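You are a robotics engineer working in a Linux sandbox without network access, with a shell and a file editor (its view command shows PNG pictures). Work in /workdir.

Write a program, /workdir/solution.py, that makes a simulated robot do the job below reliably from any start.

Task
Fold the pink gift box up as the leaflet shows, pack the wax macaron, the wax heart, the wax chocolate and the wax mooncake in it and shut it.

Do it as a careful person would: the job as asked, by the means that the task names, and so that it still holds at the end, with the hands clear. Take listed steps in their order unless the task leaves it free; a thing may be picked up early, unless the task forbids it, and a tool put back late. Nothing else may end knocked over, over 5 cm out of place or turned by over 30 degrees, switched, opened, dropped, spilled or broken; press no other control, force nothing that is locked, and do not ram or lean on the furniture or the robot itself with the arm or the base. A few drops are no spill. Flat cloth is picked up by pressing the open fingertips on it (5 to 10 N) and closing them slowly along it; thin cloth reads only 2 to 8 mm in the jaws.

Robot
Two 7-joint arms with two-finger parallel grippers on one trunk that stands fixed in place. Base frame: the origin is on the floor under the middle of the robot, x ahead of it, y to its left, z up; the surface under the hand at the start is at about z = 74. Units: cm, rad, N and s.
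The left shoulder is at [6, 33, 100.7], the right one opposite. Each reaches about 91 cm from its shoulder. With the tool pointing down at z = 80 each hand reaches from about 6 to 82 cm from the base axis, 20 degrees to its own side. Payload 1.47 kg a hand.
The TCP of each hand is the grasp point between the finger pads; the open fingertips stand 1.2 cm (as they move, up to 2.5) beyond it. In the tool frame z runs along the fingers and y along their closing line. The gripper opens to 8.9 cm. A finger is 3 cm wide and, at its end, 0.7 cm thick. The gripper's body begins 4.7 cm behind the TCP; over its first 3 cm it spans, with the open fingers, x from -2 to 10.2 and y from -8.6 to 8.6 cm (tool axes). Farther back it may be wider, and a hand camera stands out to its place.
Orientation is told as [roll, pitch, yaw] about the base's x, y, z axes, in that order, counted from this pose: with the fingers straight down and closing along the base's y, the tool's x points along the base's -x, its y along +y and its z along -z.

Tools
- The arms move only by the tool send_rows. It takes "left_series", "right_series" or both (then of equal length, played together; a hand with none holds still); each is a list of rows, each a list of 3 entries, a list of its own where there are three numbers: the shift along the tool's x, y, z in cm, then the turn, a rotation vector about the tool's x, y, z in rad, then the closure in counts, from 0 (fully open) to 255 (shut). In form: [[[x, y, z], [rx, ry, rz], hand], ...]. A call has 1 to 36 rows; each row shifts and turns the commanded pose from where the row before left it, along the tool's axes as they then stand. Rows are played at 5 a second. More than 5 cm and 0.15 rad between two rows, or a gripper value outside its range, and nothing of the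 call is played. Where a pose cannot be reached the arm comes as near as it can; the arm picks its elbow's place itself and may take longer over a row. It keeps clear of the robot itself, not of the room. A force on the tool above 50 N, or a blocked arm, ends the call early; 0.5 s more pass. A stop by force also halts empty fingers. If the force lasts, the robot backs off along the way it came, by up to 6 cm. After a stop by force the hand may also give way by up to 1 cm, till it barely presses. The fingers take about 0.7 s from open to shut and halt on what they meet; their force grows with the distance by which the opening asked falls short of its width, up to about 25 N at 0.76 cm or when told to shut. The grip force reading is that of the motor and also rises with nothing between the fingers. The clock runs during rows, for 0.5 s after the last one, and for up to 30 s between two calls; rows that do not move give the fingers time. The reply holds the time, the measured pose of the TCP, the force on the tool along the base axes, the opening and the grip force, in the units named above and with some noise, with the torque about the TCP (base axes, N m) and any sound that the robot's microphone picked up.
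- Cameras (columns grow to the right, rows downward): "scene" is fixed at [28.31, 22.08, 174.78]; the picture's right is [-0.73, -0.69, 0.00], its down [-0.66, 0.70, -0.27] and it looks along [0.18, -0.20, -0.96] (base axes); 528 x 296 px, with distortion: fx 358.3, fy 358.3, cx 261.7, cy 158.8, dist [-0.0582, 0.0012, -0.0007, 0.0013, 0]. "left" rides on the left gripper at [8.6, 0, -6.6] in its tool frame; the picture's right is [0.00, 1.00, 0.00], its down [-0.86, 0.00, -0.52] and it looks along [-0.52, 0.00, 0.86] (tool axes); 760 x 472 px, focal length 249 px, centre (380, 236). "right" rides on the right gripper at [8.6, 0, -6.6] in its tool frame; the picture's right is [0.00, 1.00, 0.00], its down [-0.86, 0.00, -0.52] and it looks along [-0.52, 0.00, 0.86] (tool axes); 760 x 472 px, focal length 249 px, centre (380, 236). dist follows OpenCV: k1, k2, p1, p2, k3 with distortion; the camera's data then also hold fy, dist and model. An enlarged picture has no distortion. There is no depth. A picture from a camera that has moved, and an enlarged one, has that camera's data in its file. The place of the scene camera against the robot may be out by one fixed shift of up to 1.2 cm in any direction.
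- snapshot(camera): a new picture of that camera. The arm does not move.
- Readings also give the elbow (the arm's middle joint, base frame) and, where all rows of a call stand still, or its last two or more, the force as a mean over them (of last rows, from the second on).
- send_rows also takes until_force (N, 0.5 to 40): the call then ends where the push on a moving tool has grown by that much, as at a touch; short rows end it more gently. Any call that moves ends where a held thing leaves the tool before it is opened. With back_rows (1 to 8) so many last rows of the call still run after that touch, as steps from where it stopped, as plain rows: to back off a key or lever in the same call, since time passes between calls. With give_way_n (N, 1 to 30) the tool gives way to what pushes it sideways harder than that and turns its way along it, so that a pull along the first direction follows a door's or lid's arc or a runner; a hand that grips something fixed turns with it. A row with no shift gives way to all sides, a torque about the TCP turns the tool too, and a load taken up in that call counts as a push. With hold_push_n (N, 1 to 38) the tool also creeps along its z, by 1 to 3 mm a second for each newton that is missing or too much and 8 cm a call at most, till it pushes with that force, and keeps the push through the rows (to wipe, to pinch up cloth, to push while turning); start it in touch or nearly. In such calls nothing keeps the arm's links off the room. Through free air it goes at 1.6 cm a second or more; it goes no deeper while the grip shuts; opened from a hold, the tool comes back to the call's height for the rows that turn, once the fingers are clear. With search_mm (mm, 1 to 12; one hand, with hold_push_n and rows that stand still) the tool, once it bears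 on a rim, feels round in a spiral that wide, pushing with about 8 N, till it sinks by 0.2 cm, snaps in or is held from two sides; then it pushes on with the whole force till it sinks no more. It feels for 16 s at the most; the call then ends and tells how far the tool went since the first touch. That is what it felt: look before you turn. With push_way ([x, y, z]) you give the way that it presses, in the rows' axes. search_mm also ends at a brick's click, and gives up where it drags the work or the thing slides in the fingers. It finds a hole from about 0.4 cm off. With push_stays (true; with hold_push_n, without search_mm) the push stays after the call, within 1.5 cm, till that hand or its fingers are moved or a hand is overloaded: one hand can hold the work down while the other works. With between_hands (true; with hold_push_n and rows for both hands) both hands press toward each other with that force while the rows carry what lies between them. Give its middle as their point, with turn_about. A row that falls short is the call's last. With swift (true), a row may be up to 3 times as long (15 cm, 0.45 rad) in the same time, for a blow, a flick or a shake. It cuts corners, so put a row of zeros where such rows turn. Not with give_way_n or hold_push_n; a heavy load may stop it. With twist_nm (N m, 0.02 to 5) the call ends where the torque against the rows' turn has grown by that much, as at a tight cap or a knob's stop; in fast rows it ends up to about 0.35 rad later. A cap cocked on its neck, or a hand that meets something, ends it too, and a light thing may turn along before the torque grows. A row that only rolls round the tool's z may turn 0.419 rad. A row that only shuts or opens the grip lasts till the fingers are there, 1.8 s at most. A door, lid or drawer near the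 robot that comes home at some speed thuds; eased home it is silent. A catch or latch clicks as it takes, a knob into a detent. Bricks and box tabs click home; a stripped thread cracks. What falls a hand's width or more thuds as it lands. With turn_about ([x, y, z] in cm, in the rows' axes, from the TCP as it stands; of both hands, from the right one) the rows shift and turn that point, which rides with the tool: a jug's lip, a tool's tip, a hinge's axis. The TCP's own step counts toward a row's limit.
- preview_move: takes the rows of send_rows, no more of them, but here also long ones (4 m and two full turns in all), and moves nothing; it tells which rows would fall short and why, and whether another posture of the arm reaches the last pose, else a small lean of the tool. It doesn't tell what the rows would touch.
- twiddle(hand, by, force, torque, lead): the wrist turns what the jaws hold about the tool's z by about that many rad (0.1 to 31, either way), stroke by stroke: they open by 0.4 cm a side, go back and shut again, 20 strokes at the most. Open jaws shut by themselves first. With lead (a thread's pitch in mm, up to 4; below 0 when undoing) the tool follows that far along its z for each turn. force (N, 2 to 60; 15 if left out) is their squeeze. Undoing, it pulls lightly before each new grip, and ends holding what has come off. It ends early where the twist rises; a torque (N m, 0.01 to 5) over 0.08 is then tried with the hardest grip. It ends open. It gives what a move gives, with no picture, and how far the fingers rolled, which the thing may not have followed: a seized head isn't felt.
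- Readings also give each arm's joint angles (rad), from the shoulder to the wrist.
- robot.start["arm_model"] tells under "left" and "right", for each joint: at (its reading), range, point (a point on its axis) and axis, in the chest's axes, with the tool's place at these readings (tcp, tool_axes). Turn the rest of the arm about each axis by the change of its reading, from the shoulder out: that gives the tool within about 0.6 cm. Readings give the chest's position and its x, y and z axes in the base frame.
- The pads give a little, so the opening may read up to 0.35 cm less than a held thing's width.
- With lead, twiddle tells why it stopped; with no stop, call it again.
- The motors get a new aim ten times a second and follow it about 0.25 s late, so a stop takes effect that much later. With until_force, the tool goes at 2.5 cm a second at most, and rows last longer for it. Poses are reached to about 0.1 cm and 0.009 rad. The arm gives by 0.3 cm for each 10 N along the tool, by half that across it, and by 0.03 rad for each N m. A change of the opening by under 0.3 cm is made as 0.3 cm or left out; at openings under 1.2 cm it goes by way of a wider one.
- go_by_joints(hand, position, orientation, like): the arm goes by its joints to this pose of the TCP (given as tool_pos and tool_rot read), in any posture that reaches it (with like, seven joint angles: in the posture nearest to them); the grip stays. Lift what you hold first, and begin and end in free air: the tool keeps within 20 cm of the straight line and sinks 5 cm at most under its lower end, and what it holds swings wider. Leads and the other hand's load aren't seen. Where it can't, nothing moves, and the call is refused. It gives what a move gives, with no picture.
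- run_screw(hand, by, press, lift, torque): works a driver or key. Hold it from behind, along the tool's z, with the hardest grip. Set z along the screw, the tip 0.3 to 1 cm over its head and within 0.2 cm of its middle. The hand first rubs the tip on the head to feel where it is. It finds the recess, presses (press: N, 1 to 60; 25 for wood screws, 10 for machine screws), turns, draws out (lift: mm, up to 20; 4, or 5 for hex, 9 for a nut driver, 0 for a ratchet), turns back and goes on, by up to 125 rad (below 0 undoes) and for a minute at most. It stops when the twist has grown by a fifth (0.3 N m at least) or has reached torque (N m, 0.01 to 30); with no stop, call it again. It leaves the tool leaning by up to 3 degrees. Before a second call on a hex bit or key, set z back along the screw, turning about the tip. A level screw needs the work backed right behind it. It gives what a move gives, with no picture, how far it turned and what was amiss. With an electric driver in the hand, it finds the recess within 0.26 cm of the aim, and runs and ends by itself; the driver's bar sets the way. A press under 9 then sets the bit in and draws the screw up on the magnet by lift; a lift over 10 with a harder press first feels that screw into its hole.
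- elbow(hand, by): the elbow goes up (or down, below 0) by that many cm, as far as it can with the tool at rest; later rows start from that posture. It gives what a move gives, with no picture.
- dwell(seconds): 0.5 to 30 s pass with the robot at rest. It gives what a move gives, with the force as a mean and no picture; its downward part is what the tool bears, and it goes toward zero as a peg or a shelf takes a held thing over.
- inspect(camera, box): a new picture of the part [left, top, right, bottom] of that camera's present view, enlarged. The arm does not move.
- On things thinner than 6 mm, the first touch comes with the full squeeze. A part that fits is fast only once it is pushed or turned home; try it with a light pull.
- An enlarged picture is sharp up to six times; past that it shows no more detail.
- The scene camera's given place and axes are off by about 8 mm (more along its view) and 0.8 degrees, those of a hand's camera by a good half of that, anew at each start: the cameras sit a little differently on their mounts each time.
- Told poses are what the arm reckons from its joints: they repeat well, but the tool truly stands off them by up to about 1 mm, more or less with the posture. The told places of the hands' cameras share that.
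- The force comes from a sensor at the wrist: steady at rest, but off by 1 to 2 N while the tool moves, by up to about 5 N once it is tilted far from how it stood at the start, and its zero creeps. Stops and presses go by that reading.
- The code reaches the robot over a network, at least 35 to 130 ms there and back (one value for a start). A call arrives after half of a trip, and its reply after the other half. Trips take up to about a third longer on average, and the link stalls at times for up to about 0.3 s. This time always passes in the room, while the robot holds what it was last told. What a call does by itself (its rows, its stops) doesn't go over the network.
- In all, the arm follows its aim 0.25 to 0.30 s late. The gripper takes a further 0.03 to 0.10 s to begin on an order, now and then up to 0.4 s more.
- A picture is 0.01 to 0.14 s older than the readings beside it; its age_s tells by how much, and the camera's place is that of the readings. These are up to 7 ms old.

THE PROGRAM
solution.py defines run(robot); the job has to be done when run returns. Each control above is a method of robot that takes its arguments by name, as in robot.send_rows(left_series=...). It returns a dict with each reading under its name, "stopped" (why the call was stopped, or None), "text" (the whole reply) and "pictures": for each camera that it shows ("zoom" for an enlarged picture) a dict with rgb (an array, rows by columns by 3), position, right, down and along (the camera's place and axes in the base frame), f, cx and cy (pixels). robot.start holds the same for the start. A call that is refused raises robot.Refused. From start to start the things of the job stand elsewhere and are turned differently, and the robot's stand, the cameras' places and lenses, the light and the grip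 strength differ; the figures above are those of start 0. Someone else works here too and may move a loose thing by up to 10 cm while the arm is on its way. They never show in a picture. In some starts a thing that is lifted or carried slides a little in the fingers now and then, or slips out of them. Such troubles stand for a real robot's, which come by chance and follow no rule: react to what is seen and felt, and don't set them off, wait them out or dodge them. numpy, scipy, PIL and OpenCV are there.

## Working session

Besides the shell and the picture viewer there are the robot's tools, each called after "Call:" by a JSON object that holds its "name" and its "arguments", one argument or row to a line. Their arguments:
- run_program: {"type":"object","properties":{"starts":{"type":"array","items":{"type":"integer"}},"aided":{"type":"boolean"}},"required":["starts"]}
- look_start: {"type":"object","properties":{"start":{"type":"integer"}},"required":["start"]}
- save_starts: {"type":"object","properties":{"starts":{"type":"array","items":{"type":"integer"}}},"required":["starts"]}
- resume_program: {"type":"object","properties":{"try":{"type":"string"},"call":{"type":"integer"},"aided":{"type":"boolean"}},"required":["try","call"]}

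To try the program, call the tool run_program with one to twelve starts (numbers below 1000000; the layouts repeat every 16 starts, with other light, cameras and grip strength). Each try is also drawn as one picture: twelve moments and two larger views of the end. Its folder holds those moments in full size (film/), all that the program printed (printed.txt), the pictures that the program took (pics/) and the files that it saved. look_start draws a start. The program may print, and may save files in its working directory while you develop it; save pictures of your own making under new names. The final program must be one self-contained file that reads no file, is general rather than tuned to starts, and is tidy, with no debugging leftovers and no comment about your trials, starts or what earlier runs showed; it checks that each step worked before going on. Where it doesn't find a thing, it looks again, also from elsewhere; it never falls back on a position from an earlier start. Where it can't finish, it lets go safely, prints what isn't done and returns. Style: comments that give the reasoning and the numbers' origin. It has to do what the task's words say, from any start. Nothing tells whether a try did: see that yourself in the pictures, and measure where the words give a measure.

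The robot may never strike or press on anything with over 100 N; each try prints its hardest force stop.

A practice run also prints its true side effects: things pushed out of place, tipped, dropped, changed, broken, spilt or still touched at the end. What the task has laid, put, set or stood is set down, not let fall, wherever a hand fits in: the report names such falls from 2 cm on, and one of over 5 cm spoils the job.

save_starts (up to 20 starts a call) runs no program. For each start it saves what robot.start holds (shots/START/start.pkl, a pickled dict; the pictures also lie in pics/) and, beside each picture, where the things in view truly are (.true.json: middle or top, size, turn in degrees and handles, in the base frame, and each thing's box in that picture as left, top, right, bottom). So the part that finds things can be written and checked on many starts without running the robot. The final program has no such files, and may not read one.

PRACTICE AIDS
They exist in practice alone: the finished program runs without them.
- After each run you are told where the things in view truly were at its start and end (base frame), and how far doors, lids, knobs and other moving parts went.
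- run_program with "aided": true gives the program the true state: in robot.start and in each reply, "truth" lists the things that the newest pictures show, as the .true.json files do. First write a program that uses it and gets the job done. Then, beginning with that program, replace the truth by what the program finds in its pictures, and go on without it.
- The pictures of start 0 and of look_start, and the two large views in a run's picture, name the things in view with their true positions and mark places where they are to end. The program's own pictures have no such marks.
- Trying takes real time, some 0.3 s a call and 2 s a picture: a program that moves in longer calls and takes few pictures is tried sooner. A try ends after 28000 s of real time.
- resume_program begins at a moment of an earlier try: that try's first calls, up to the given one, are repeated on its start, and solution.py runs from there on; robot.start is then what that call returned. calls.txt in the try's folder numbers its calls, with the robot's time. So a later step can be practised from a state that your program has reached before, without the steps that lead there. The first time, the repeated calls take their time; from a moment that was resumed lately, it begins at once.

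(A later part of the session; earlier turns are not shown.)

```bash
cd /workdir && awk 'length>100 {print FILENAME": "FNR}' src/*.py; wc -l src/*.py; cat dev/mk.sh; cat src/a_head.py src/b_picture.py
```

```text
   74 src/a_head.py
   80 src/b_picture.py
  270 src/c_box.py
  142 src/d_table.py
  258 src/e_arm.py
  439 src/f_bench.py
  262 src/g_fold.py
  194 src/h_lid.py
  156 src/i_job.py
 1875 total
#!/bin/sh
# mk.sh            -> final program;  mk.sh dev/dbg.py [test.py] -> with logging
cd /workdir; cat src/[a-z]_*.py "$@" > solution.py; python3 -m py_compile solution.py; python3 -m pyflakes solution.py 2>/dev/null
"""Fold the pink gift box as its leaflet shows, pack the four wax sweets and shut it.

Lengths are in cm, forces in N and angles in degrees. The box frame has its origin on the
table under the middle of the box's base; +u runs along the front wall toward the robot,
+v toward the lid (the robot's right) and +z up.
"""
import re
from collections import namedtuple
from contextlib import suppress
from itertools import product

import cv2
import numpy as np
from scipy.ndimage import distance_transform_edt, map_coordinates
from scipy.spatial.transform import Rotation

TABLE = 74.0  # height of the table top, as the task gives it
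X, Y, Z = np.eye(3)


class Trouble(Exception):
    """Something did not go as it should."""


def vec(*values):
    return np.array(values, float)


def norm(vector):
    return float(np.linalg.norm(vector))


def unit(vector):
    return np.asarray(vector, float) / norm(vector)


def sin(angle):
    return np.sin(np.radians(angle))


def cos(angle):
    return np.cos(np.radians(angle))


def heading(vector):
    return float(np.degrees(np.arctan2(vector[1], vector[0])))


def wrap(angle):
    return (angle + 180) % 360 - 180


def turn(axis, angle):
    """Matrix of a turn about a unit axis."""
    cross = np.array([[0, -axis[2], axis[1]], [axis[2], 0, -axis[0]], [-axis[1], axis[0], 0]])
    return np.eye(3) + sin(angle) * cross + (1 - cos(angle)) * cross @ cross


def level(angle):
    """The level unit vector with that heading."""
    return vec(cos(angle), sin(angle), 0)


def aim(fingers, camera):
    """Tool axes with z along `fingers` and x, the camera's side, toward `camera`."""
    z = unit(fingers)
    x = unit(camera - z * (z @ camera))
    return np.column_stack([x, np.cross(z, x), z])


def leaning(lean_u, lean_v, camera):
    """Tool axes pointing down, with the wrist leant over toward +u and +v by these angles."""
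    return aim(vec(-sin(lean_u) / cos(lean_u), -sin(lean_v) / cos(lean_v), -1), camera)


# ---------------------------------------------------------------------------- pictures

class Camera:
    """What is learnt about one hand camera: its colour cast and how it sits on its mount."""

    def __init__(self):
        self.grey = None  # the table top's red, green and blue in this camera
        self.mount = np.zeros(6)  # shift along and turn about the picture's own axes


class Picture:
    """A hand-camera picture, its colours given as log ratios against the grey table top.

    Such ratios hardly change with the light, with shadows or with the camera's colour cast.
    """

    def __init__(self, shot, camera):
        self.camera = camera
        self.told_place = np.array(shot["position"], float)
        self.told_axes = np.column_stack([shot["right"], shot["down"], shot["along"]])
        self.focal, self.centre = shot["f"], vec(shot["cx"], shot["cy"])
        rgb = cv2.GaussianBlur(np.array(shot["rgb"], np.float32), (0, 0), 0.8) + 4
        self.size = vec(rgb.shape[1], rgb.shape[0])
        if camera.grey is None:
            camera.grey = self.table_colour(rgb)
        rgb /= camera.grey
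        self.red = np.log(rgb[..., 0] / rgb[..., 1])
        self.blue = np.log(rgb[..., 2] / rgb[..., 1])
        self.light = np.log(rgb[..., 1])
        self.flush = rgb[..., 0] - rgb[..., 1]  # linear in the pixels, so its edges are unbiased
        # The card reads red 0.35, blue 0.04, and up to red 0.6 in the shade of its own walls.
        self.pink = np.clip(np.minimum.reduce([
            self.red / 0.3, (0.8 - self.red) / 0.15, (0.22 - abs(self.blue - 0.04)) / 0.1]), 0, 1)
        # The table's colour keeps within 0.01 of its mean; floor and paper are 0.1 or more off.
        self.bare = np.float32((np.hypot(self.red, self.blue) < 0.055) & (self.light > -0.9))
        self.finger = np.float32((self.light < -0.9) & (self.red < 0.17))
        self.bare[-60:], self.finger[-50:] = 0, 1  # the gripper's own grey body fills these rows

    def table_colour(self, rgb):
        """Median of the colourless pixels where the hands work, which is mostly bare table."""
        x, y = np.meshgrid(np.arange(46, 66, 0.5), np.arange(-42, 42, 0.5))
        pixels = self.project(np.column_stack([x.ravel(), y.ravel(), np.full(x.size, TABLE)]))
        pixels = pixels[self.shows(pixels)].astype(int)
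        colours = rgb[pixels[:, 1], pixels[:, 0]]
        ratios = np.log(colours[:, [0, 2]] / colours[:, [1]])
        plain = (abs(ratios) < 0.22).all(1) & (colours[:, 1] > 0.5 * np.median(colours[:, 1]))
        green = np.median(colours[plain, 1])
        red, blue = np.exp(np.median(ratios[plain], 0))
        return np.float32([red, 1, blue]) * green

    @property
    def place(self):
        return self.told_place + self.told_axes @ self.camera.mount[:3]

    @property
    def axes(self):
        return self.told_axes @ Rotation.from_rotvec(self.camera.mount[3:], True).as_matrix()

    def project(self, points):
        local = (points - self.place) @ self.axes
        return self.centre + self.focal * local[..., :2] / np.maximum(local[..., 2:], 1e-3)

    def rays(self, pixels):
        plane = (pixels - self.centre) / self.focal
        return np.column_stack([plane, np.ones(len(plane))]) @ self.axes.T

    def ground(self, pixels, height):
        """Where the pixels' rays meet the level plane at that height over the table."""
        rays = self.rays(pixels)
        reach = (TABLE + height - self.place[2]) / np.minimum(rays[:, 2:], -1e-3)
        return (self.place + rays * reach)[:, :2]

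    def shows(self, pixels, margin=2):
        return ((pixels >= margin) & (pixels < self.size - 1 - margin)).all(-1)

    @staticmethod
    def read(layer, pixels):
        return map_coordinates(layer, [pixels[..., 1], pixels[..., 0]], order=1, prefilter=False)
```

```bash
cd /workdir && cat src/c_box.py src/d_table.py
```

```text
# ---------------------------------------------------------------------------- the box

def mirrored(half):
    return half + [(-u, v) for u, v in reversed(half)]


def blank_panels():
    """name: (parent, point on its crease, way from the crease into the panel, outline).

    All in the flat blank's u and v, measured in enlarged pictures of it.
    """
    panels = {
        "base": (None, None, None, mirrored([(7.65, -5.9), (7.65, 5.9)])),
        "front wall": ("base", (0, -5.9), (0, -1), mirrored([(7.8, -5.9), (7.8, -9.8)])),
        "wall top": ("front wall", (0, -9.8), (0, -1), mirrored([(7.4, -9.8), (7.4, -10.5)])),
        "inner wall": ("wall top", (0, -10.5), (0, -1), mirrored(
            [(7.4, -10.5), (7.15, -14.2), (5.9, -14.2), (5.8, -14.5), (2.7, -14.5), (2.6, -14.2)])),
        "back wall": ("base", (0, 5.9), (0, 1), mirrored([(7.7, 5.9), (7.7, 9.8)])),
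        "lid": ("back wall", (0, 9.8), (0, 1), mirrored([(7.25, 9.8), (7.25, 20.65)])),
        "flap": ("lid", (0, 20.65), (0, 1), mirrored([(6.8, 20.65), (5.6, 23.8)])),
    }
    wing = [(7.25, 10.4), (7.9, 10.55), (8.5, 11.0), (9.15, 11.75), (9.75, 12.65), (10.37, 13.95),
            (10.37, 18.85), (7.25, 20.05)]
    for name, s in (("near", 1), ("far", -1)):
        side = [(7.65, -5.6), (11.6, -5.6), (11.6, 5.6), (7.65, 5.6)]
        panels[name + " side"] = ("base", (s * 7.65, 0), (s, 0), [(s * u, v) for u, v in side])
        panels[name + " wing"] = ("lid", (s * 7.25, 0), (s, 0), [(s * u, v) for u, v in wing])
        for end, e, tip in (("back", 1, 10.3), ("front", -1, 10.6)):
            ear = [(7.97, 5.6), (11.42, 5.6), (11.42, tip - 2.05), (10.45, tip), (7.97, tip)]
            panels[f"{name} {end} ear"] = (
                name + " side", (0, e * 5.6), (0, e), [(s * u, e * v) for u, v in ear])
    return panels


PANELS = blank_panels()
NAMES = list(PANELS)
HALF = 0.15  # half the card's thickness; the creases lie in its middle


class Blank:
    """The flat blank as a raster of panel numbers, with points along its panels' edges."""

    CELL, CORNER = 0.05, vec(-13, -16)

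    def __init__(self):
        self.raster = np.full((820, 520), -1, np.int16)
        for number, panel in enumerate(PANELS.values()):
            outline = np.round((np.array(panel[3]) - self.CORNER) / self.CELL).astype(np.int32)
            cv2.fillPoly(self.raster, [outline], number)
        rows = []
        for number, panel in enumerate(PANELS.values()):
            outline = np.array(panel[3], float)
            sense = np.sign(cv2.contourArea(np.float32(outline), oriented=True))
            for a, b in zip(outline, np.roll(outline, -1, 0)):
                count = int(norm(b - a) / 0.45)
                outward = sense * unit([b[1] - a[1], a[0] - b[0]])
                rows += [[number, *(a + (b - a) * (i + 0.5) / count), *outward]
                         for i in range(count)]
        rows = np.array(rows)
        self.panel, self.point, self.outward = rows[:, 0].astype(int), rows[:, 1:3], rows[:, 3:]
        corners = [(n, *corner) for n, panel in enumerate(PANELS.values()) for corner in panel[3]]
        self.corner_panel, self.corner = np.int32(corners)[:, 0], np.array(corners)[:, 1:]
        self.cut = self.panel_at(self.point + 0.1 * self.outward) < 0
        grid = np.mgrid[-11:11.1:1.8, -13.6:24:1.8].reshape(2, -1).T
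        self.inside = grid[self.panel_at(grid) >= 0]

    def panel_at(self, points):
        cells = np.round(np.clip((points - self.CORNER) / self.CELL, 0, [519, 819])).astype(int)
        return self.raster[cells[..., 1], cells[..., 0]]


BLANK = Blank()


class Box:
    """The box as it is believed to stand: place, yaw and the angle of every crease."""

    def __init__(self, x, y, yaw):
        self.state = dict.fromkeys(NAMES[1:], 0.0) | {"x": x, "y": y, "yaw": yaw}

    def __getitem__(self, key):
        return self.state[key]

    def __setitem__(self, key, value):
        self.state[key] = float(value)

    @property
    def origin(self):
        return vec(self["x"], self["y"], TABLE)

    @property
    def axes(self):
        return turn(Z, self["yaw"])

    def to_world(self, points):
        return self.origin + np.asarray(points, float) @ self.axes.T

    def from_world(self, points):
        return (points - self.origin) @ self.axes

    def toward(self, goal, share):
        """The x, y and yaw of a place that share of the way to the goal."""
        x, y, _ = self.origin + share * (goal.origin - self.origin)
        return {"x": x, "y": y, "yaw": self["yaw"] + share * wrap(goal["yaw"] - self["yaw"])}

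    def placings(self):
        """Per panel the turn and shift that take flat (u, v, off its middle) to the world."""
        placed = {"base": (self.axes, self.origin + HALF * Z)}
        for name in NAMES[1:]:
            parent, point, way, _ = PANELS[name]
            axes, shift = placed[parent]
            folded = axes @ turn(vec(way[1], -way[0], 0), self[name])
            placed[name] = folded, shift + (axes - folded) @ vec(*point, 0)
        return tuple(map(np.array, zip(*placed.values())))

    def points(self, panel, flat, off=0.0):
        axes, shifts = self.placings()
        local = np.column_stack([flat, np.broadcast_to(off, len(flat))])
        return np.einsum("nij,nj->ni", axes[panel], local) + shifts[panel]

    def blocked(self, picture, pixels, depth=np.inf, but=-1):
        """Which of the pixels show a panel, other than `but`, nearer than that depth."""
        rays, place = picture.rays(pixels), picture.place
        hit = np.zeros(len(pixels), bool)
        for number, (axes, shift) in enumerate(zip(*self.placings())):
            start, way = (place - shift) @ axes, rays @ axes
            slope = np.where(abs(way[:, 2]) < 1e-6, 1e-6, way[:, 2])
            enter, leave = np.sort((vec(-HALF, HALF)[:, None] - start[2]) / slope, 0)
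            # A ray that runs along inside the card is tried where it passes the panel's middle.
            middle = BLANK.corner[BLANK.corner_panel == number].mean(0)
            passing = np.clip(way[:, :2] @ (middle - start[:2]) / (way ** 2).sum(1), enter, leave)
            for far in (enter, passing, leave):
                on = BLANK.panel_at(start[:2] + far[:, None] * way[:, :2]) == number
                hit |= on & (far > 0) & (far < depth) & (but != number)
        return hit

    def edges(self, picture, reach, panels=None):
        """Look for the panels' edges in a picture, within `reach` cm of where they should be.

        An edge can be seen where the pink ends: against the background, or at the card's
        black and white cut face. Returns those edge points and what was found for each.
        """
        keep = np.isin(BLANK.panel, range(len(NAMES)) if panels is None else panels)
        panel, flat, outward = BLANK.panel[keep], BLANK.point[keep], BLANK.outward[keep]
        normals = self.placings()[0][panel][:, :, 2]
        middle = self.points(panel, flat)
        face = HALF * np.sign(((picture.place - middle) * normals).sum(1))
        pixel = picture.project(self.points(panel, flat, face))
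        along = picture.project(self.points(panel, flat + 0.1 * outward[:, ::-1] * [1, -1], face))
        across = (along - pixel)[:, ::-1] * [1, -1]
        across /= np.linalg.norm(across, axis=1, keepdims=True) + 1e-9
        inner = picture.project(self.points(panel, flat - 0.6 * outward, face))
        room = ((pixel - inner) * across).sum(1)
        across *= np.sign(room)[:, None]
        cut_width = ((picture.project(self.points(panel, flat, -face)) - pixel) * across).sum(1)
        depth = (middle - picture.place) @ picture.axes[:, 2]
        on_cut = BLANK.cut[keep] & (cut_width > 2.5)
        on_outline = ~self.blocked(picture, pixel + 3 * across)
        seen = (on_cut | on_outline) & (abs(room) > 2) & (depth > 3) & picture.shows(pixel, 8)
        seen &= ~self.blocked(picture, pixel - 1.5 * across, depth - 0.4, panel)
        seen &= picture.read(picture.finger, pixel - 3 * across) < 0.3
        panel, flat, face, pixel, across, depth = (
            a[seen] for a in (panel, flat, face, pixel, across, depth))

        scale = picture.focal / depth  # pixels to the cm
        steps = np.maximum(reach * scale, 1.5)[:, None] * np.linspace(-1, 1, 25)

        def line(layer, offsets):
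            return picture.read(layer, pixel[:, None] + offsets[..., None] * across[:, None])

        def fall(offsets):
            return line(picture.flush, offsets - 1) - line(picture.flush, offsets + 1)

        ends = (line(picture.pink, steps - 2.5) > 0.6) & (line(picture.pink, steps + 2) < 0.55)
        strength = np.where(ends, fall(steps), 0) * np.linspace(1, 0.6, 13)[abs(np.arange(-12, 13))]
        best = strength.argmax(1)
        near = steps[np.arange(len(best)), best, None] + np.linspace(-1.5, 1.5, 7)
        weight = np.maximum(fall(near), 0) ** 2 + 1e-9
        offset = (near * weight).sum(1) / weight.sum(1)
        return {"panel": panel, "flat": flat, "face": face, "across": across, "scale": scale,
                "target": pixel + offset[:, None] * across, "offset": offset,
                "found": (strength.max(1) > 0.03) & (abs(offset) < steps[:, -1] + 0.5)}

    def support(self, pictures):
        """The share of the edge points that should be visible and are found."""
        found = np.concatenate([self.edges(p, 0.25)["found"] for p in pictures])
        return found.sum() / (len(found) + 4)

    def overlap(self, picture):
        """By how many pixels the pink outweighs the rest within the model's silhouette."""
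        pixels = picture.project(self.points(BLANK.corner_panel, BLANK.corner))
        pixels = np.int32(np.round(np.clip(pixels, -3000, 3000)))
        mask = np.zeros(picture.pink.shape, np.uint8)
        for number in range(len(NAMES)):
            cv2.fillPoly(mask, [pixels[BLANK.corner_panel == number]], 1)
        mask = mask > 0
        return (2 * picture.pink[mask] - 1) @ (1 - picture.finger[mask])

    def fit(self, pictures, creases=(), cameras=(), reach=1.0):
        """Move the model onto the edges in the pictures by robust Gauss-Newton steps.

        Place and yaw are free, and so are the creases and camera mounts named. Other creases
        may give a little, unless they are still flat.
        """
        # Each unknown comes with the size of change that is to be expected of it.
        unknowns = [(self.state, "x", 1), (self.state, "y", 1), (self.state, "yaw", 3)]
        unknowns += [(self.state, name, 10 if name in creases else 1.5)
                     for name in NAMES[1:] if name in creases or self[name]]
        unknowns += [(camera.mount, i, 0.3) for camera in cameras for i in range(6)]
        spread = vec(*(size for _, _, size in unknowns))
        first = vec(*(store[key] for store, key, _ in unknowns))
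        for reach in np.geomspace(reach, 0.25, 6):
            matches = [(p, self.edges(p, reach)) for p in pictures]

            def misses():
                return np.concatenate([
                    ((p.project(self.points(m["panel"], m["flat"], m["face"])) - m["target"])
                     * m["across"]).sum(1)[m["found"]] for p, m in matches])

            miss, slopes = misses(), []
            for store, key, size in unknowns:
                store[key] += 0.01 * size
                slopes.append((misses() - miss) / 0.01)
                store[key] -= 0.01 * size
            slopes = np.array(slopes).T
            moved = (vec(*(store[key] for store, key, _ in unknowns)) - first) / spread
            step = np.zeros(len(unknowns))
            for slack in (12 * reach, 6 * reach, 4 * reach):  # pixels
                weighted = slopes.T / (1 + ((miss + slopes @ step) / slack) ** 2) ** 2
                step = -np.linalg.solve(weighted @ slopes + 4 * np.eye(len(step)),
                                        weighted @ miss + 4 * moved)
            for (store, key, size), change in zip(unknowns, step):
                store[key] += change * size
        return self.support(pictures)

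    def scan(self, pictures, creases, options):
        """Give the creases that row of angles which suits silhouettes and edges best.

        Where the pictures do not tell, the row nearest to the believed angles wins.
        """
        panels = [i for i, name in enumerate(NAMES) if {name, PANELS[name][0]} & set(creases)]
        believed = vec(*(self[name] for name in creases))

        def score(angles):
            self.state.update(zip(creases, angles))
            found = np.concatenate([self.edges(p, 0.3, panels)["found"] for p in pictures])
            return (found.sum() - 0.6 * len(found) + sum(map(self.overlap, pictures)) / 50
                    - 0.15 * min(norm(angles - believed), 30))

        self.state.update(zip(creases, max(options, key=score)))

    def search(self, pictures, span, swing):
        """Coarse search for place and yaw: pink on the panels and none just around them."""
        inside = self.points(BLANK.panel_at(BLANK.inside), BLANK.inside)
        ring = self.points(BLANK.panel, BLANK.point + 1.2 * BLANK.outward)[BLANK.cut][::3]
        shifts = np.mgrid[-span:span + 0.1, -span:span + 0.1, 0:1].reshape(3, -1).T[:, None]
        yaws = self["yaw"] + np.arange(-swing, swing + 0.1, 4)
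        score = np.zeros((len(yaws), len(shifts)))
        for picture in pictures:
            outside = ring[~self.blocked(picture, picture.project(ring))]
            for points, sign in ((inside, 1), (outside, -0.5)):
                local = self.from_world(points)
                for i, yaw in enumerate(yaws):
                    pixels = picture.project(self.origin + local @ turn(Z, yaw).T + shifts)
                    score[i] += sign * picture.read(picture.pink, pixels).sum(1)
        i, j = np.unravel_index(score.argmax(), score.shape)
        self["x"], self["y"] = (self.origin + shifts[j, 0])[:2]
        self["yaw"] = yaws[i]



# ---------------------------------------------------------------------------- the sweets

SIZES = {  # sides of the smallest rectangle round each, and its height; in the task's order
    "macaron": (4.2, 4.1, 2.0), "heart": (3.9, 3.7, 1.8),
    "chocolate": (4.8, 3.2, 1.7), "mooncake": (4.1, 4.0, 1.9),
}


def wax_mask(name, picture):
    """Pixels in that sweet's colour. The limits lie half way to the table's and the card's."""
    red, blue, light = picture.red, picture.blue, picture.light
    if name == "macaron":  # green: red -0.34, blue -0.45
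        return (red < -0.14) & (blue < -0.2)
    if name == "heart":  # red: red 0.93, blue 0.08
        return (red > 0.68) & (blue > -0.25)
    if name == "chocolate":  # brown: red 0.41, blue -0.26, light -1.13
        return (red > 0.22) & (blue < -0.13) & (blue > -0.52) & (light < -0.6)
    return (red > 0.12) & (blue < -0.45)  # yellow: red 0.30, blue -0.78


class Sweet:
    """A sweet's outline on the table, as one picture shows it."""

    def __init__(self, name, outline):
        self.name, self.outline, self.height = name, outline, SIZES[name][2]
        self.packed = False
        _, sides, angle = cv2.minAreaRect(np.float32(outline))
        moments = cv2.moments(np.float32(outline))
        self.centre = vec(moments["m10"], moments["m01"]) / moments["m00"]
        self.yaw = angle + 90 * (sides[1] > sides[0])
        self.misfit = abs(vec(max(sides), min(sides)) - SIZES[name][:2]).max()

    def width(self, angle):
        return np.ptp(self.outline @ vec(cos(angle), sin(angle)))

    def middle(self, angle):
        """The middle of its extent along and across a direction."""
        axes = turn(Z, angle)[:2, :2]
        extent = self.outline @ axes
        return axes @ (extent.max(0) + extent.min(0)) / 2


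def find_sweet(name, pictures):
    """The best sighting of a sweet, or None. Colour, size and a plain surround must agree."""
    best, least = None, np.inf
    for picture in pictures:
        mask = cv2.morphologyEx(np.uint8(wax_mask(name, picture)), cv2.MORPH_OPEN, np.ones((3, 3)))
        mask = cv2.dilate(mask, np.ones((3, 3)))  # the blurred rim belongs to the sweet too
        for contour in cv2.findContours(mask, cv2.RETR_EXTERNAL, cv2.CHAIN_APPROX_NONE)[0]:
            hull = cv2.convexHull(contour)
            if cv2.contourArea(contour) < max(120, 0.75 * cv2.contourArea(hull)):
                continue
            hull = hull[:, 0].astype(float)
            if not picture.shows(hull, 3).all():
                continue
            # The silhouette spans both the foot and the top, so the outline is what its
            # shadows on those two levels have in common.
            foot, top = (np.float32(picture.ground(hull, share * SIZES[name][2]))
                         for share in (0.1, 0.9))
            area, outline = cv2.intersectConvexConvex(foot, top)
            if not 6 < area < 25:
                continue
            sweet = Sweet(name, outline[:, 0].astype(float))
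            ring = hull.mean(0) + 1.3 * (contour[:, 0] - hull.mean(0))
            plain = picture.read(np.maximum(picture.bare, picture.pink), ring).mean()
            distance = norm(picture.place - vec(*sweet.centre, TABLE))
            doubt = sweet.misfit + distance / 25 + (1 - plain)
            if sweet.misfit < 0.75 and plain > 0.55 and distance < 55 and doubt < least:
                best, least = sweet, doubt
    return best


# ---------------------------------------------------------------------------- the table

def disc(radius):
    size = 2 * round(radius / Table.CELL) + 1
    return cv2.getStructuringElement(cv2.MORPH_ELLIPSE, (size, size))


class Table:
    """A map of the table top: its near edge, and how high the things that stand on it reach."""

    CELL, CORNER, SHAPE = 0.4, vec(16, -60), (200, 300)

    def __init__(self, pictures, box, sweets):
        self.points = self.CORNER + self.CELL * np.moveaxis(np.indices(self.SHAPE), 0, -1)
        self.edge = self.near_edge(pictures)
        self.on_top = self.points[..., 0] > self.edge + 1
        # Space is empty wherever some picture sees bare table through it. The box and the
        # sweets are left out, since they move.
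        outlines = [box.points(BLANK.panel, BLANK.point)] + [s.outline for s in sweets]
        known = cv2.dilate(np.max([self.covered(o) for o in outlines], 0), disc(1.2))
        filled = self.on_top & (known == 0)
        self.clutter = np.zeros(self.SHAPE, np.float32)
        views = [(p, cv2.erode(p.bare, np.ones((3, 3)))) for p in pictures]
        for height in np.arange(0, 26, 0.5):
            points = np.column_stack([self.points[filled], np.full(filled.sum(), TABLE + height)])
            filled[filled] = np.max([p.read(bare, p.project(points)) for p, bare in views], 0) < 0.5
            if height == 0:  # specks of grain and slivers along outlines are no things
                filled = cv2.morphologyEx(np.uint8(filled), cv2.MORPH_OPEN, disc(0.8)) > 0
            self.clutter += 0.5 * filled

    @staticmethod
    def near_edge(pictures):
        """The x at which the warm-coloured floor gives way to the grey top."""
        xs = np.arange(20, 60, 0.25)
        points = np.stack(np.meshgrid(xs, np.arange(-40, 40, 0.5), TABLE, indexing="ij"), -1)
        steps = 0
        for picture in pictures:
            pixels = picture.project(points[:, :, 0])
            warmth = picture.read(picture.red - picture.blue, pixels)
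            hidden = picture.read(picture.pink + picture.finger, pixels) >= 0.5
            clear = picture.shows(pixels) & ~hidden
            step = np.clip(warmth[:-4] - warmth[4:], -0.05, 0.05) * clear[:-4]
            steps = steps + (step * picture.read(picture.bare, pixels[4:])).sum(1)
        return xs[2:-2][np.argmax(steps)]

    def cells(self, points):
        cells = np.round((points[..., :2] - self.CORNER) / self.CELL).astype(np.int32)
        return np.clip(cells, 0, np.array(self.SHAPE, np.int32) - 1)

    def read(self, layer, points):
        return layer[tuple(np.moveaxis(self.cells(points), -1, 0))]

    def covered(self, points):
        """Mask of the cells inside the convex hull of the points."""
        hull = cv2.convexHull(np.ascontiguousarray(self.cells(points)[:, ::-1]))
        return cv2.fillConvexPoly(np.zeros(self.SHAPE, np.uint8), hull, 1)

    def heights(self, box, sweets):
        """How high things reach in each cell, with the box and these sweets put in."""
        heights = self.clutter.copy()
        for sweet in sweets:
            top = np.float32(sweet.height + 0.3)
            heights = np.maximum(heights, top * self.covered(sweet.outline))
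        flat = np.mgrid[-12:12:0.25, -15:24:0.25].reshape(2, -1).T
        flat = flat[BLANK.panel_at(flat) >= 0]
        card = box.points(BLANK.panel_at(flat), flat)
        np.maximum.at(heights, tuple(self.cells(card).T), card[:, 2] + HALF - TABLE)
        return heights
```

```bash
cd /workdir && cat src/e_arm.py
```

```text
# ---------------------------------------------------------------------------- the arms

OPEN = 8.89  # the opening at 0 counts; it falls evenly to nothing at 255
DOWN = np.diag([-1.0, 1.0, -1.0])  # the tool's axes at zero roll, pitch and yaw
WRIST = 17.4  # from the shut fingertips back to the wrist's bend
REACH = 69.0  # level distance from the shoulder up to which the wrist still works freely
STIFFNESS = 20.0  # N for each cm by which a hand is held off its commanded pose


def beyond(width):
    """How far the fingertips stand beyond the TCP; they swing on an arc as they close."""
    return np.interp(width, [0, 1.9, 4.4, 6.7, OPEN], [2.43, 2.51, 2.38, 1.94, 1.24])


class Hand:
    """One arm, steered by a point on its fingertips that is given in the box frame.

    A pose is (TCP, tool axes, opening) in the base frame; `pose` holds the commanded one.
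    """

    def __init__(self, rig, name, side):
        self.rig, self.name, self.side = rig, name, side
        self.shoulder = vec(6, 33 * side, 100.7)
        self.camera = Camera()
        self.pad = np.zeros(3)  # steer the pad on this side; if zero, the middle between them
        self.zero = np.zeros(3)
        self.push = 0
        self.pose = *self.measured, self.read("width")

    def read(self, key):
        return self.rig.reading[f"{self.name}_{key}"]

    @property
    def measured(self):
        axes = Rotation.from_euler("xyz", self.read("tool_rot")).as_matrix() @ DOWN
        return vec(*self.read("tool_pos")), axes

    def sync(self):
        """Take the measured pose as the commanded one, as the robot does after a stop."""
        self.pose = *self.measured, self.pose[2]

    def steered(self, place, axes, width):
        side = np.sign(axes[:, 1] @ self.rig.box.axes @ self.pad)
        return place + axes @ vec(0, side * width / 2, beyond(width))

    @property
    def tip(self):
        """Where the steered point is."""
        return self.rig.box.from_world(self.steered(*self.measured, self.pose[2]))

    @property
    def goal(self):
        """Where the steered point is told to be."""
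        return self.rig.box.from_world(self.steered(*self.pose))

    @property
    def force(self):
        mean = self.rig.reading.get(self.name + "_mean force", self.read("contact_force"))
        return vec(*mean) @ self.rig.box.axes - self.zero

    def tare(self):
        self.zero = self.zero + self.force

    def at(self, point, axes=None, width=None):
        """The pose that brings the steered point there; axes and opening stay unless given."""
        axes = self.pose[1] if axes is None else self.rig.box.axes @ axes
        width = self.pose[2] if width is None else width
        return self.rig.box.to_world(point) - self.steered(0, axes, width), axes, width

    def go(self, *poses, **options):
        return self.rig.move({self: poses}, **options)

    def to(self, point, axes=None, width=None, **options):
        return self.go(self.at(point, axes, width), **options)

    def by(self, shift, **options):
        return self.to(self.goal + shift, **options)

    def along(self, points, **options):
        return self.go(*map(self.at, points), **options)

    def grip(self, width):
        """Open or shut the fingers where they are, and return the opening that results."""
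        self.go(*[(*self.pose[:2], width)] * 4)
        return self.read("width")

    def outward(self, place):
        return heading(place[:2] - self.shoulder[:2])

    def stretch(self, place):
        return norm(place[:2] - self.shoulder[:2])

    def reaching(self, point, camera=-X):
        """Tool axes that point down at a point, leant back as far as its distance asks for."""
        place = self.rig.box.to_world(point)
        lean = np.clip((self.stretch(place) - REACH) / WRIST, 0, 0.6)
        return aim(lean * level(self.outward(place) - self.rig.box["yaw"]) - Z, camera)

    def posture(self, place, axes):
        """Joint angles for a pose with the arm in one upright plane, clear of the room's walls.

        Found by damped least squares on the robot's own arm model, its third joint held at 0.
        """
        model, chest = self.rig.arm_model[self.name], vec(*self.rig.reading["chest position"])

        def forward(angles):
            turned, shift, points, ways = np.eye(3), np.zeros(3), [], []
            changes = angles - model["at"]
            for point, axis, change in zip(chest + model["point"], model["axis"], changes):
                points.append(turned @ point + shift)
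                ways.append(turned @ axis)
                step = turn(axis, np.degrees(change))
                shift, turned = shift + turned @ (point - step @ point), turned @ step
            tool = turned @ np.transpose(model["tool_axes"])
            return turned @ (chest + model["tcp"]) + shift, tool, np.array(points), np.array(ways)

        # The first and last joints count the other way round in the left arm.
        twist = wrap(heading(axes[:, 0]) - self.outward(place))
        angles = vec(-self.side * np.radians(self.outward(place)), 0.3, 0, 1.9, 0, 0.95,
                     self.side * np.radians(twist))
        free = [0, 1, 3, 4, 5, 6]
        for _ in range(60):
            tcp, tool, points, ways = forward(angles)
            miss = np.r_[(place - tcp) / 30, Rotation.from_matrix(axes @ tool.T).as_rotvec()]
            if norm(miss) < 1e-3:
                break
            slopes = np.vstack([np.cross(ways, tcp - points).T / 30, ways.T])[:, free]
            step = slopes.T @ np.linalg.solve(slopes @ slopes.T + 1e-3 * np.eye(6), miss)
            angles[free] += step * min(1, 0.2 / abs(step).max())
        return np.clip(np.radians(wrap(np.degrees(angles))), -3.05, 3.05)

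    def rise(self, height):
        if self.rig.holder is self:
            self.rig.holder = None
        if self.goal[2] < height - 0.5:
            # A stretched arm cannot rise straight up, so it draws back a little on the way.
            wrist = self.pose[0] - (WRIST - beyond(0)) * self.pose[1][:, 2]
            outward = level(self.outward(wrist) - self.rig.box["yaw"])
            excess = max(self.stretch(wrist) - REACH - 1, 0)
            self.by(Z * (height - self.goal[2]) - 1.5 * excess * outward, step=4.5)

    def swing(self, pose):
        """Go through free air by the joints, which also brings a drifted elbow back."""
        place, axes, width = pose
        turns = Rotation.from_matrix(axes @ DOWN).as_euler("xyz")
        self.rig.call("go_by_joints", hand=self.name, position=place.tolist(),
                      orientation=turns.tolist(), like=self.posture(place, axes).tolist())
        self.pose = place, axes, self.pose[2]
        if abs(width - self.pose[2]) > 0.05:
            self.go(pose)

    def travel(self, point, axes, width=0.0):
        """Rise, then swing to a pose that is well above everything."""
        self.pad = np.zeros(3)
        self.rise(min(point[2], 12))
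        self.swing(self.at(point, axes, width))

    def press(self, point, axes, push):
        """Come down on a point with shut fingers, and hold the box there with that push."""
        self.pad = np.zeros(3)
        self.to(point + 1.6 * Z, axes, 0.0)
        self.tare()
        self.to(point - Z, step=0.25, until_force=3)
        self.push = push
        self.bear_down()
        self.rig.holder = self

    def bear_down(self):
        for _ in range(7):
            if abs(self.force[2] - self.push) < 1.5 and norm(self.force[:2]) < 2:
                return
            self.go(self.trimmed(limit=0.5))
        if self.force[2] < self.push / 2:
            raise Trouble("the hand found nothing to press on")

    def trimmed(self, against=0, limit=0.3):
        """The pose that restores the push and leaves just that sideways force on the hand."""
        miss = self.force - against - self.push * Z
        return self.at(self.goal + np.clip(miss / (1.15 * STIFFNESS), -limit, limit))

    def rows(self, poses, step):
        """Cut straight moves through the poses into steps that one row may make."""
        cut, (place, axes, _) = [], self.pose
        for goal, goal_axes, width in poses:
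            turning = Rotation.from_matrix(axes.T @ goal_axes).as_rotvec()
            count = int(max(norm(goal - place) / step, norm(turning) / 0.135) + 1 - 1e-6) or 1
            cut += [(place + (goal - place) * share,
                     axes @ Rotation.from_rotvec(turning * share).as_matrix(), width)
                    for share in np.arange(1, count + 1) / count]
            place, axes = goal, goal_axes
        return cut

    def row(self, pose):
        """The row that takes the commanded pose on to this one."""
        (place, axes, _), self.pose = self.pose, pose
        return [(axes.T @ (pose[0] - place)).tolist(),
                Rotation.from_matrix(axes.T @ pose[1]).as_rotvec().tolist(),
                float(np.clip(255 * (1 - pose[2] / OPEN), 0, 255))]


class Rig:
    """Both arms and the box that they work on."""

    def __init__(self, robot):
        self.robot, self.reading, self.arm_model = robot, robot.start, robot.start["arm_model"]
        self.box = Box(55, 0, 180)  # in front of the robot, until the pictures tell better
        self.hands = self.left, self.right = Hand(self, "left", 1), Hand(self, "right", -1)
        self.holder = None  # the hand that presses the box on the table
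        self.carrier = None  # the hand that holds a sweet
        self.clicked = False  # the microphone has heard the tabs go home

    def call(self, tool, **arguments):
        held_at = self.holder and self.holder.steered(*self.holder.measured, 0)
        try:
            self.reading = getattr(self.robot, tool)(**arguments)
        except self.robot.Refused as refusal:
            raise Trouble(f"the robot refused a move ({refusal})") from None
        self.clicked |= "click" in self.reading["text"]
        if self.holder:  # the card sticks to the fingers better than to the table
            shift = self.holder.steered(*self.holder.measured, 0) - held_at
            self.box["x"], self.box["y"] = (self.box.origin + shift)[:2]
        return self.reading["stopped"] or ""

    def wait(self, seconds):
        self.call("dwell", seconds=seconds)

    def picture(self, hand):
        return Picture(self.robot.snapshot(camera=hand.name)["pictures"][hand.name], hand.camera)

    def move(self, paths, step=3.0, restarts=4, **options):
        """Move hands together through their poses. Tells whether a touch ended the move."""
        paths = {hand: hand.rows(poses, step) for hand, poses in paths.items()}
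        count = max(map(len, paths.values()))
        paths = {hand: path + path[-1:] * (count - len(path)) for hand, path in paths.items()}
        for first in range(0, count, 36):
            series = {hand.name + "_series": [hand.row(pose) for pose in path[first:first + 36]]
                      for hand, path in paths.items()}
            stopped = self.call("send_rows", **series, **options)
            if not stopped and "out of reach" not in self.reading["text"]:
                continue
            short = max(norm(hand.measured[0] - hand.pose[0]) for hand in paths)
            for hand in self.hands if stopped else paths:
                hand.sync()
            if "as much as was asked" in stopped:
                return True
            if "left the tool" in stopped and not self.carrier and restarts:
                # Card that springs off an open finger ends a call too; the rest is still due.
                row = re.search(r"row (\d+)", stopped)
                rest = min(first + (int(row[1]) if row else 36), count) - 1
                paths = {hand: path[rest:] for hand, path in paths.items()}
                if self.holder and self.holder not in paths:
                    self.holder.bear_down()  # a stop takes the push off both hands
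                return self.move(paths, step, restarts - 1, **options)
            if stopped or short > 1:
                raise Trouble(stopped or "a pose was out of reach")
        return False
```

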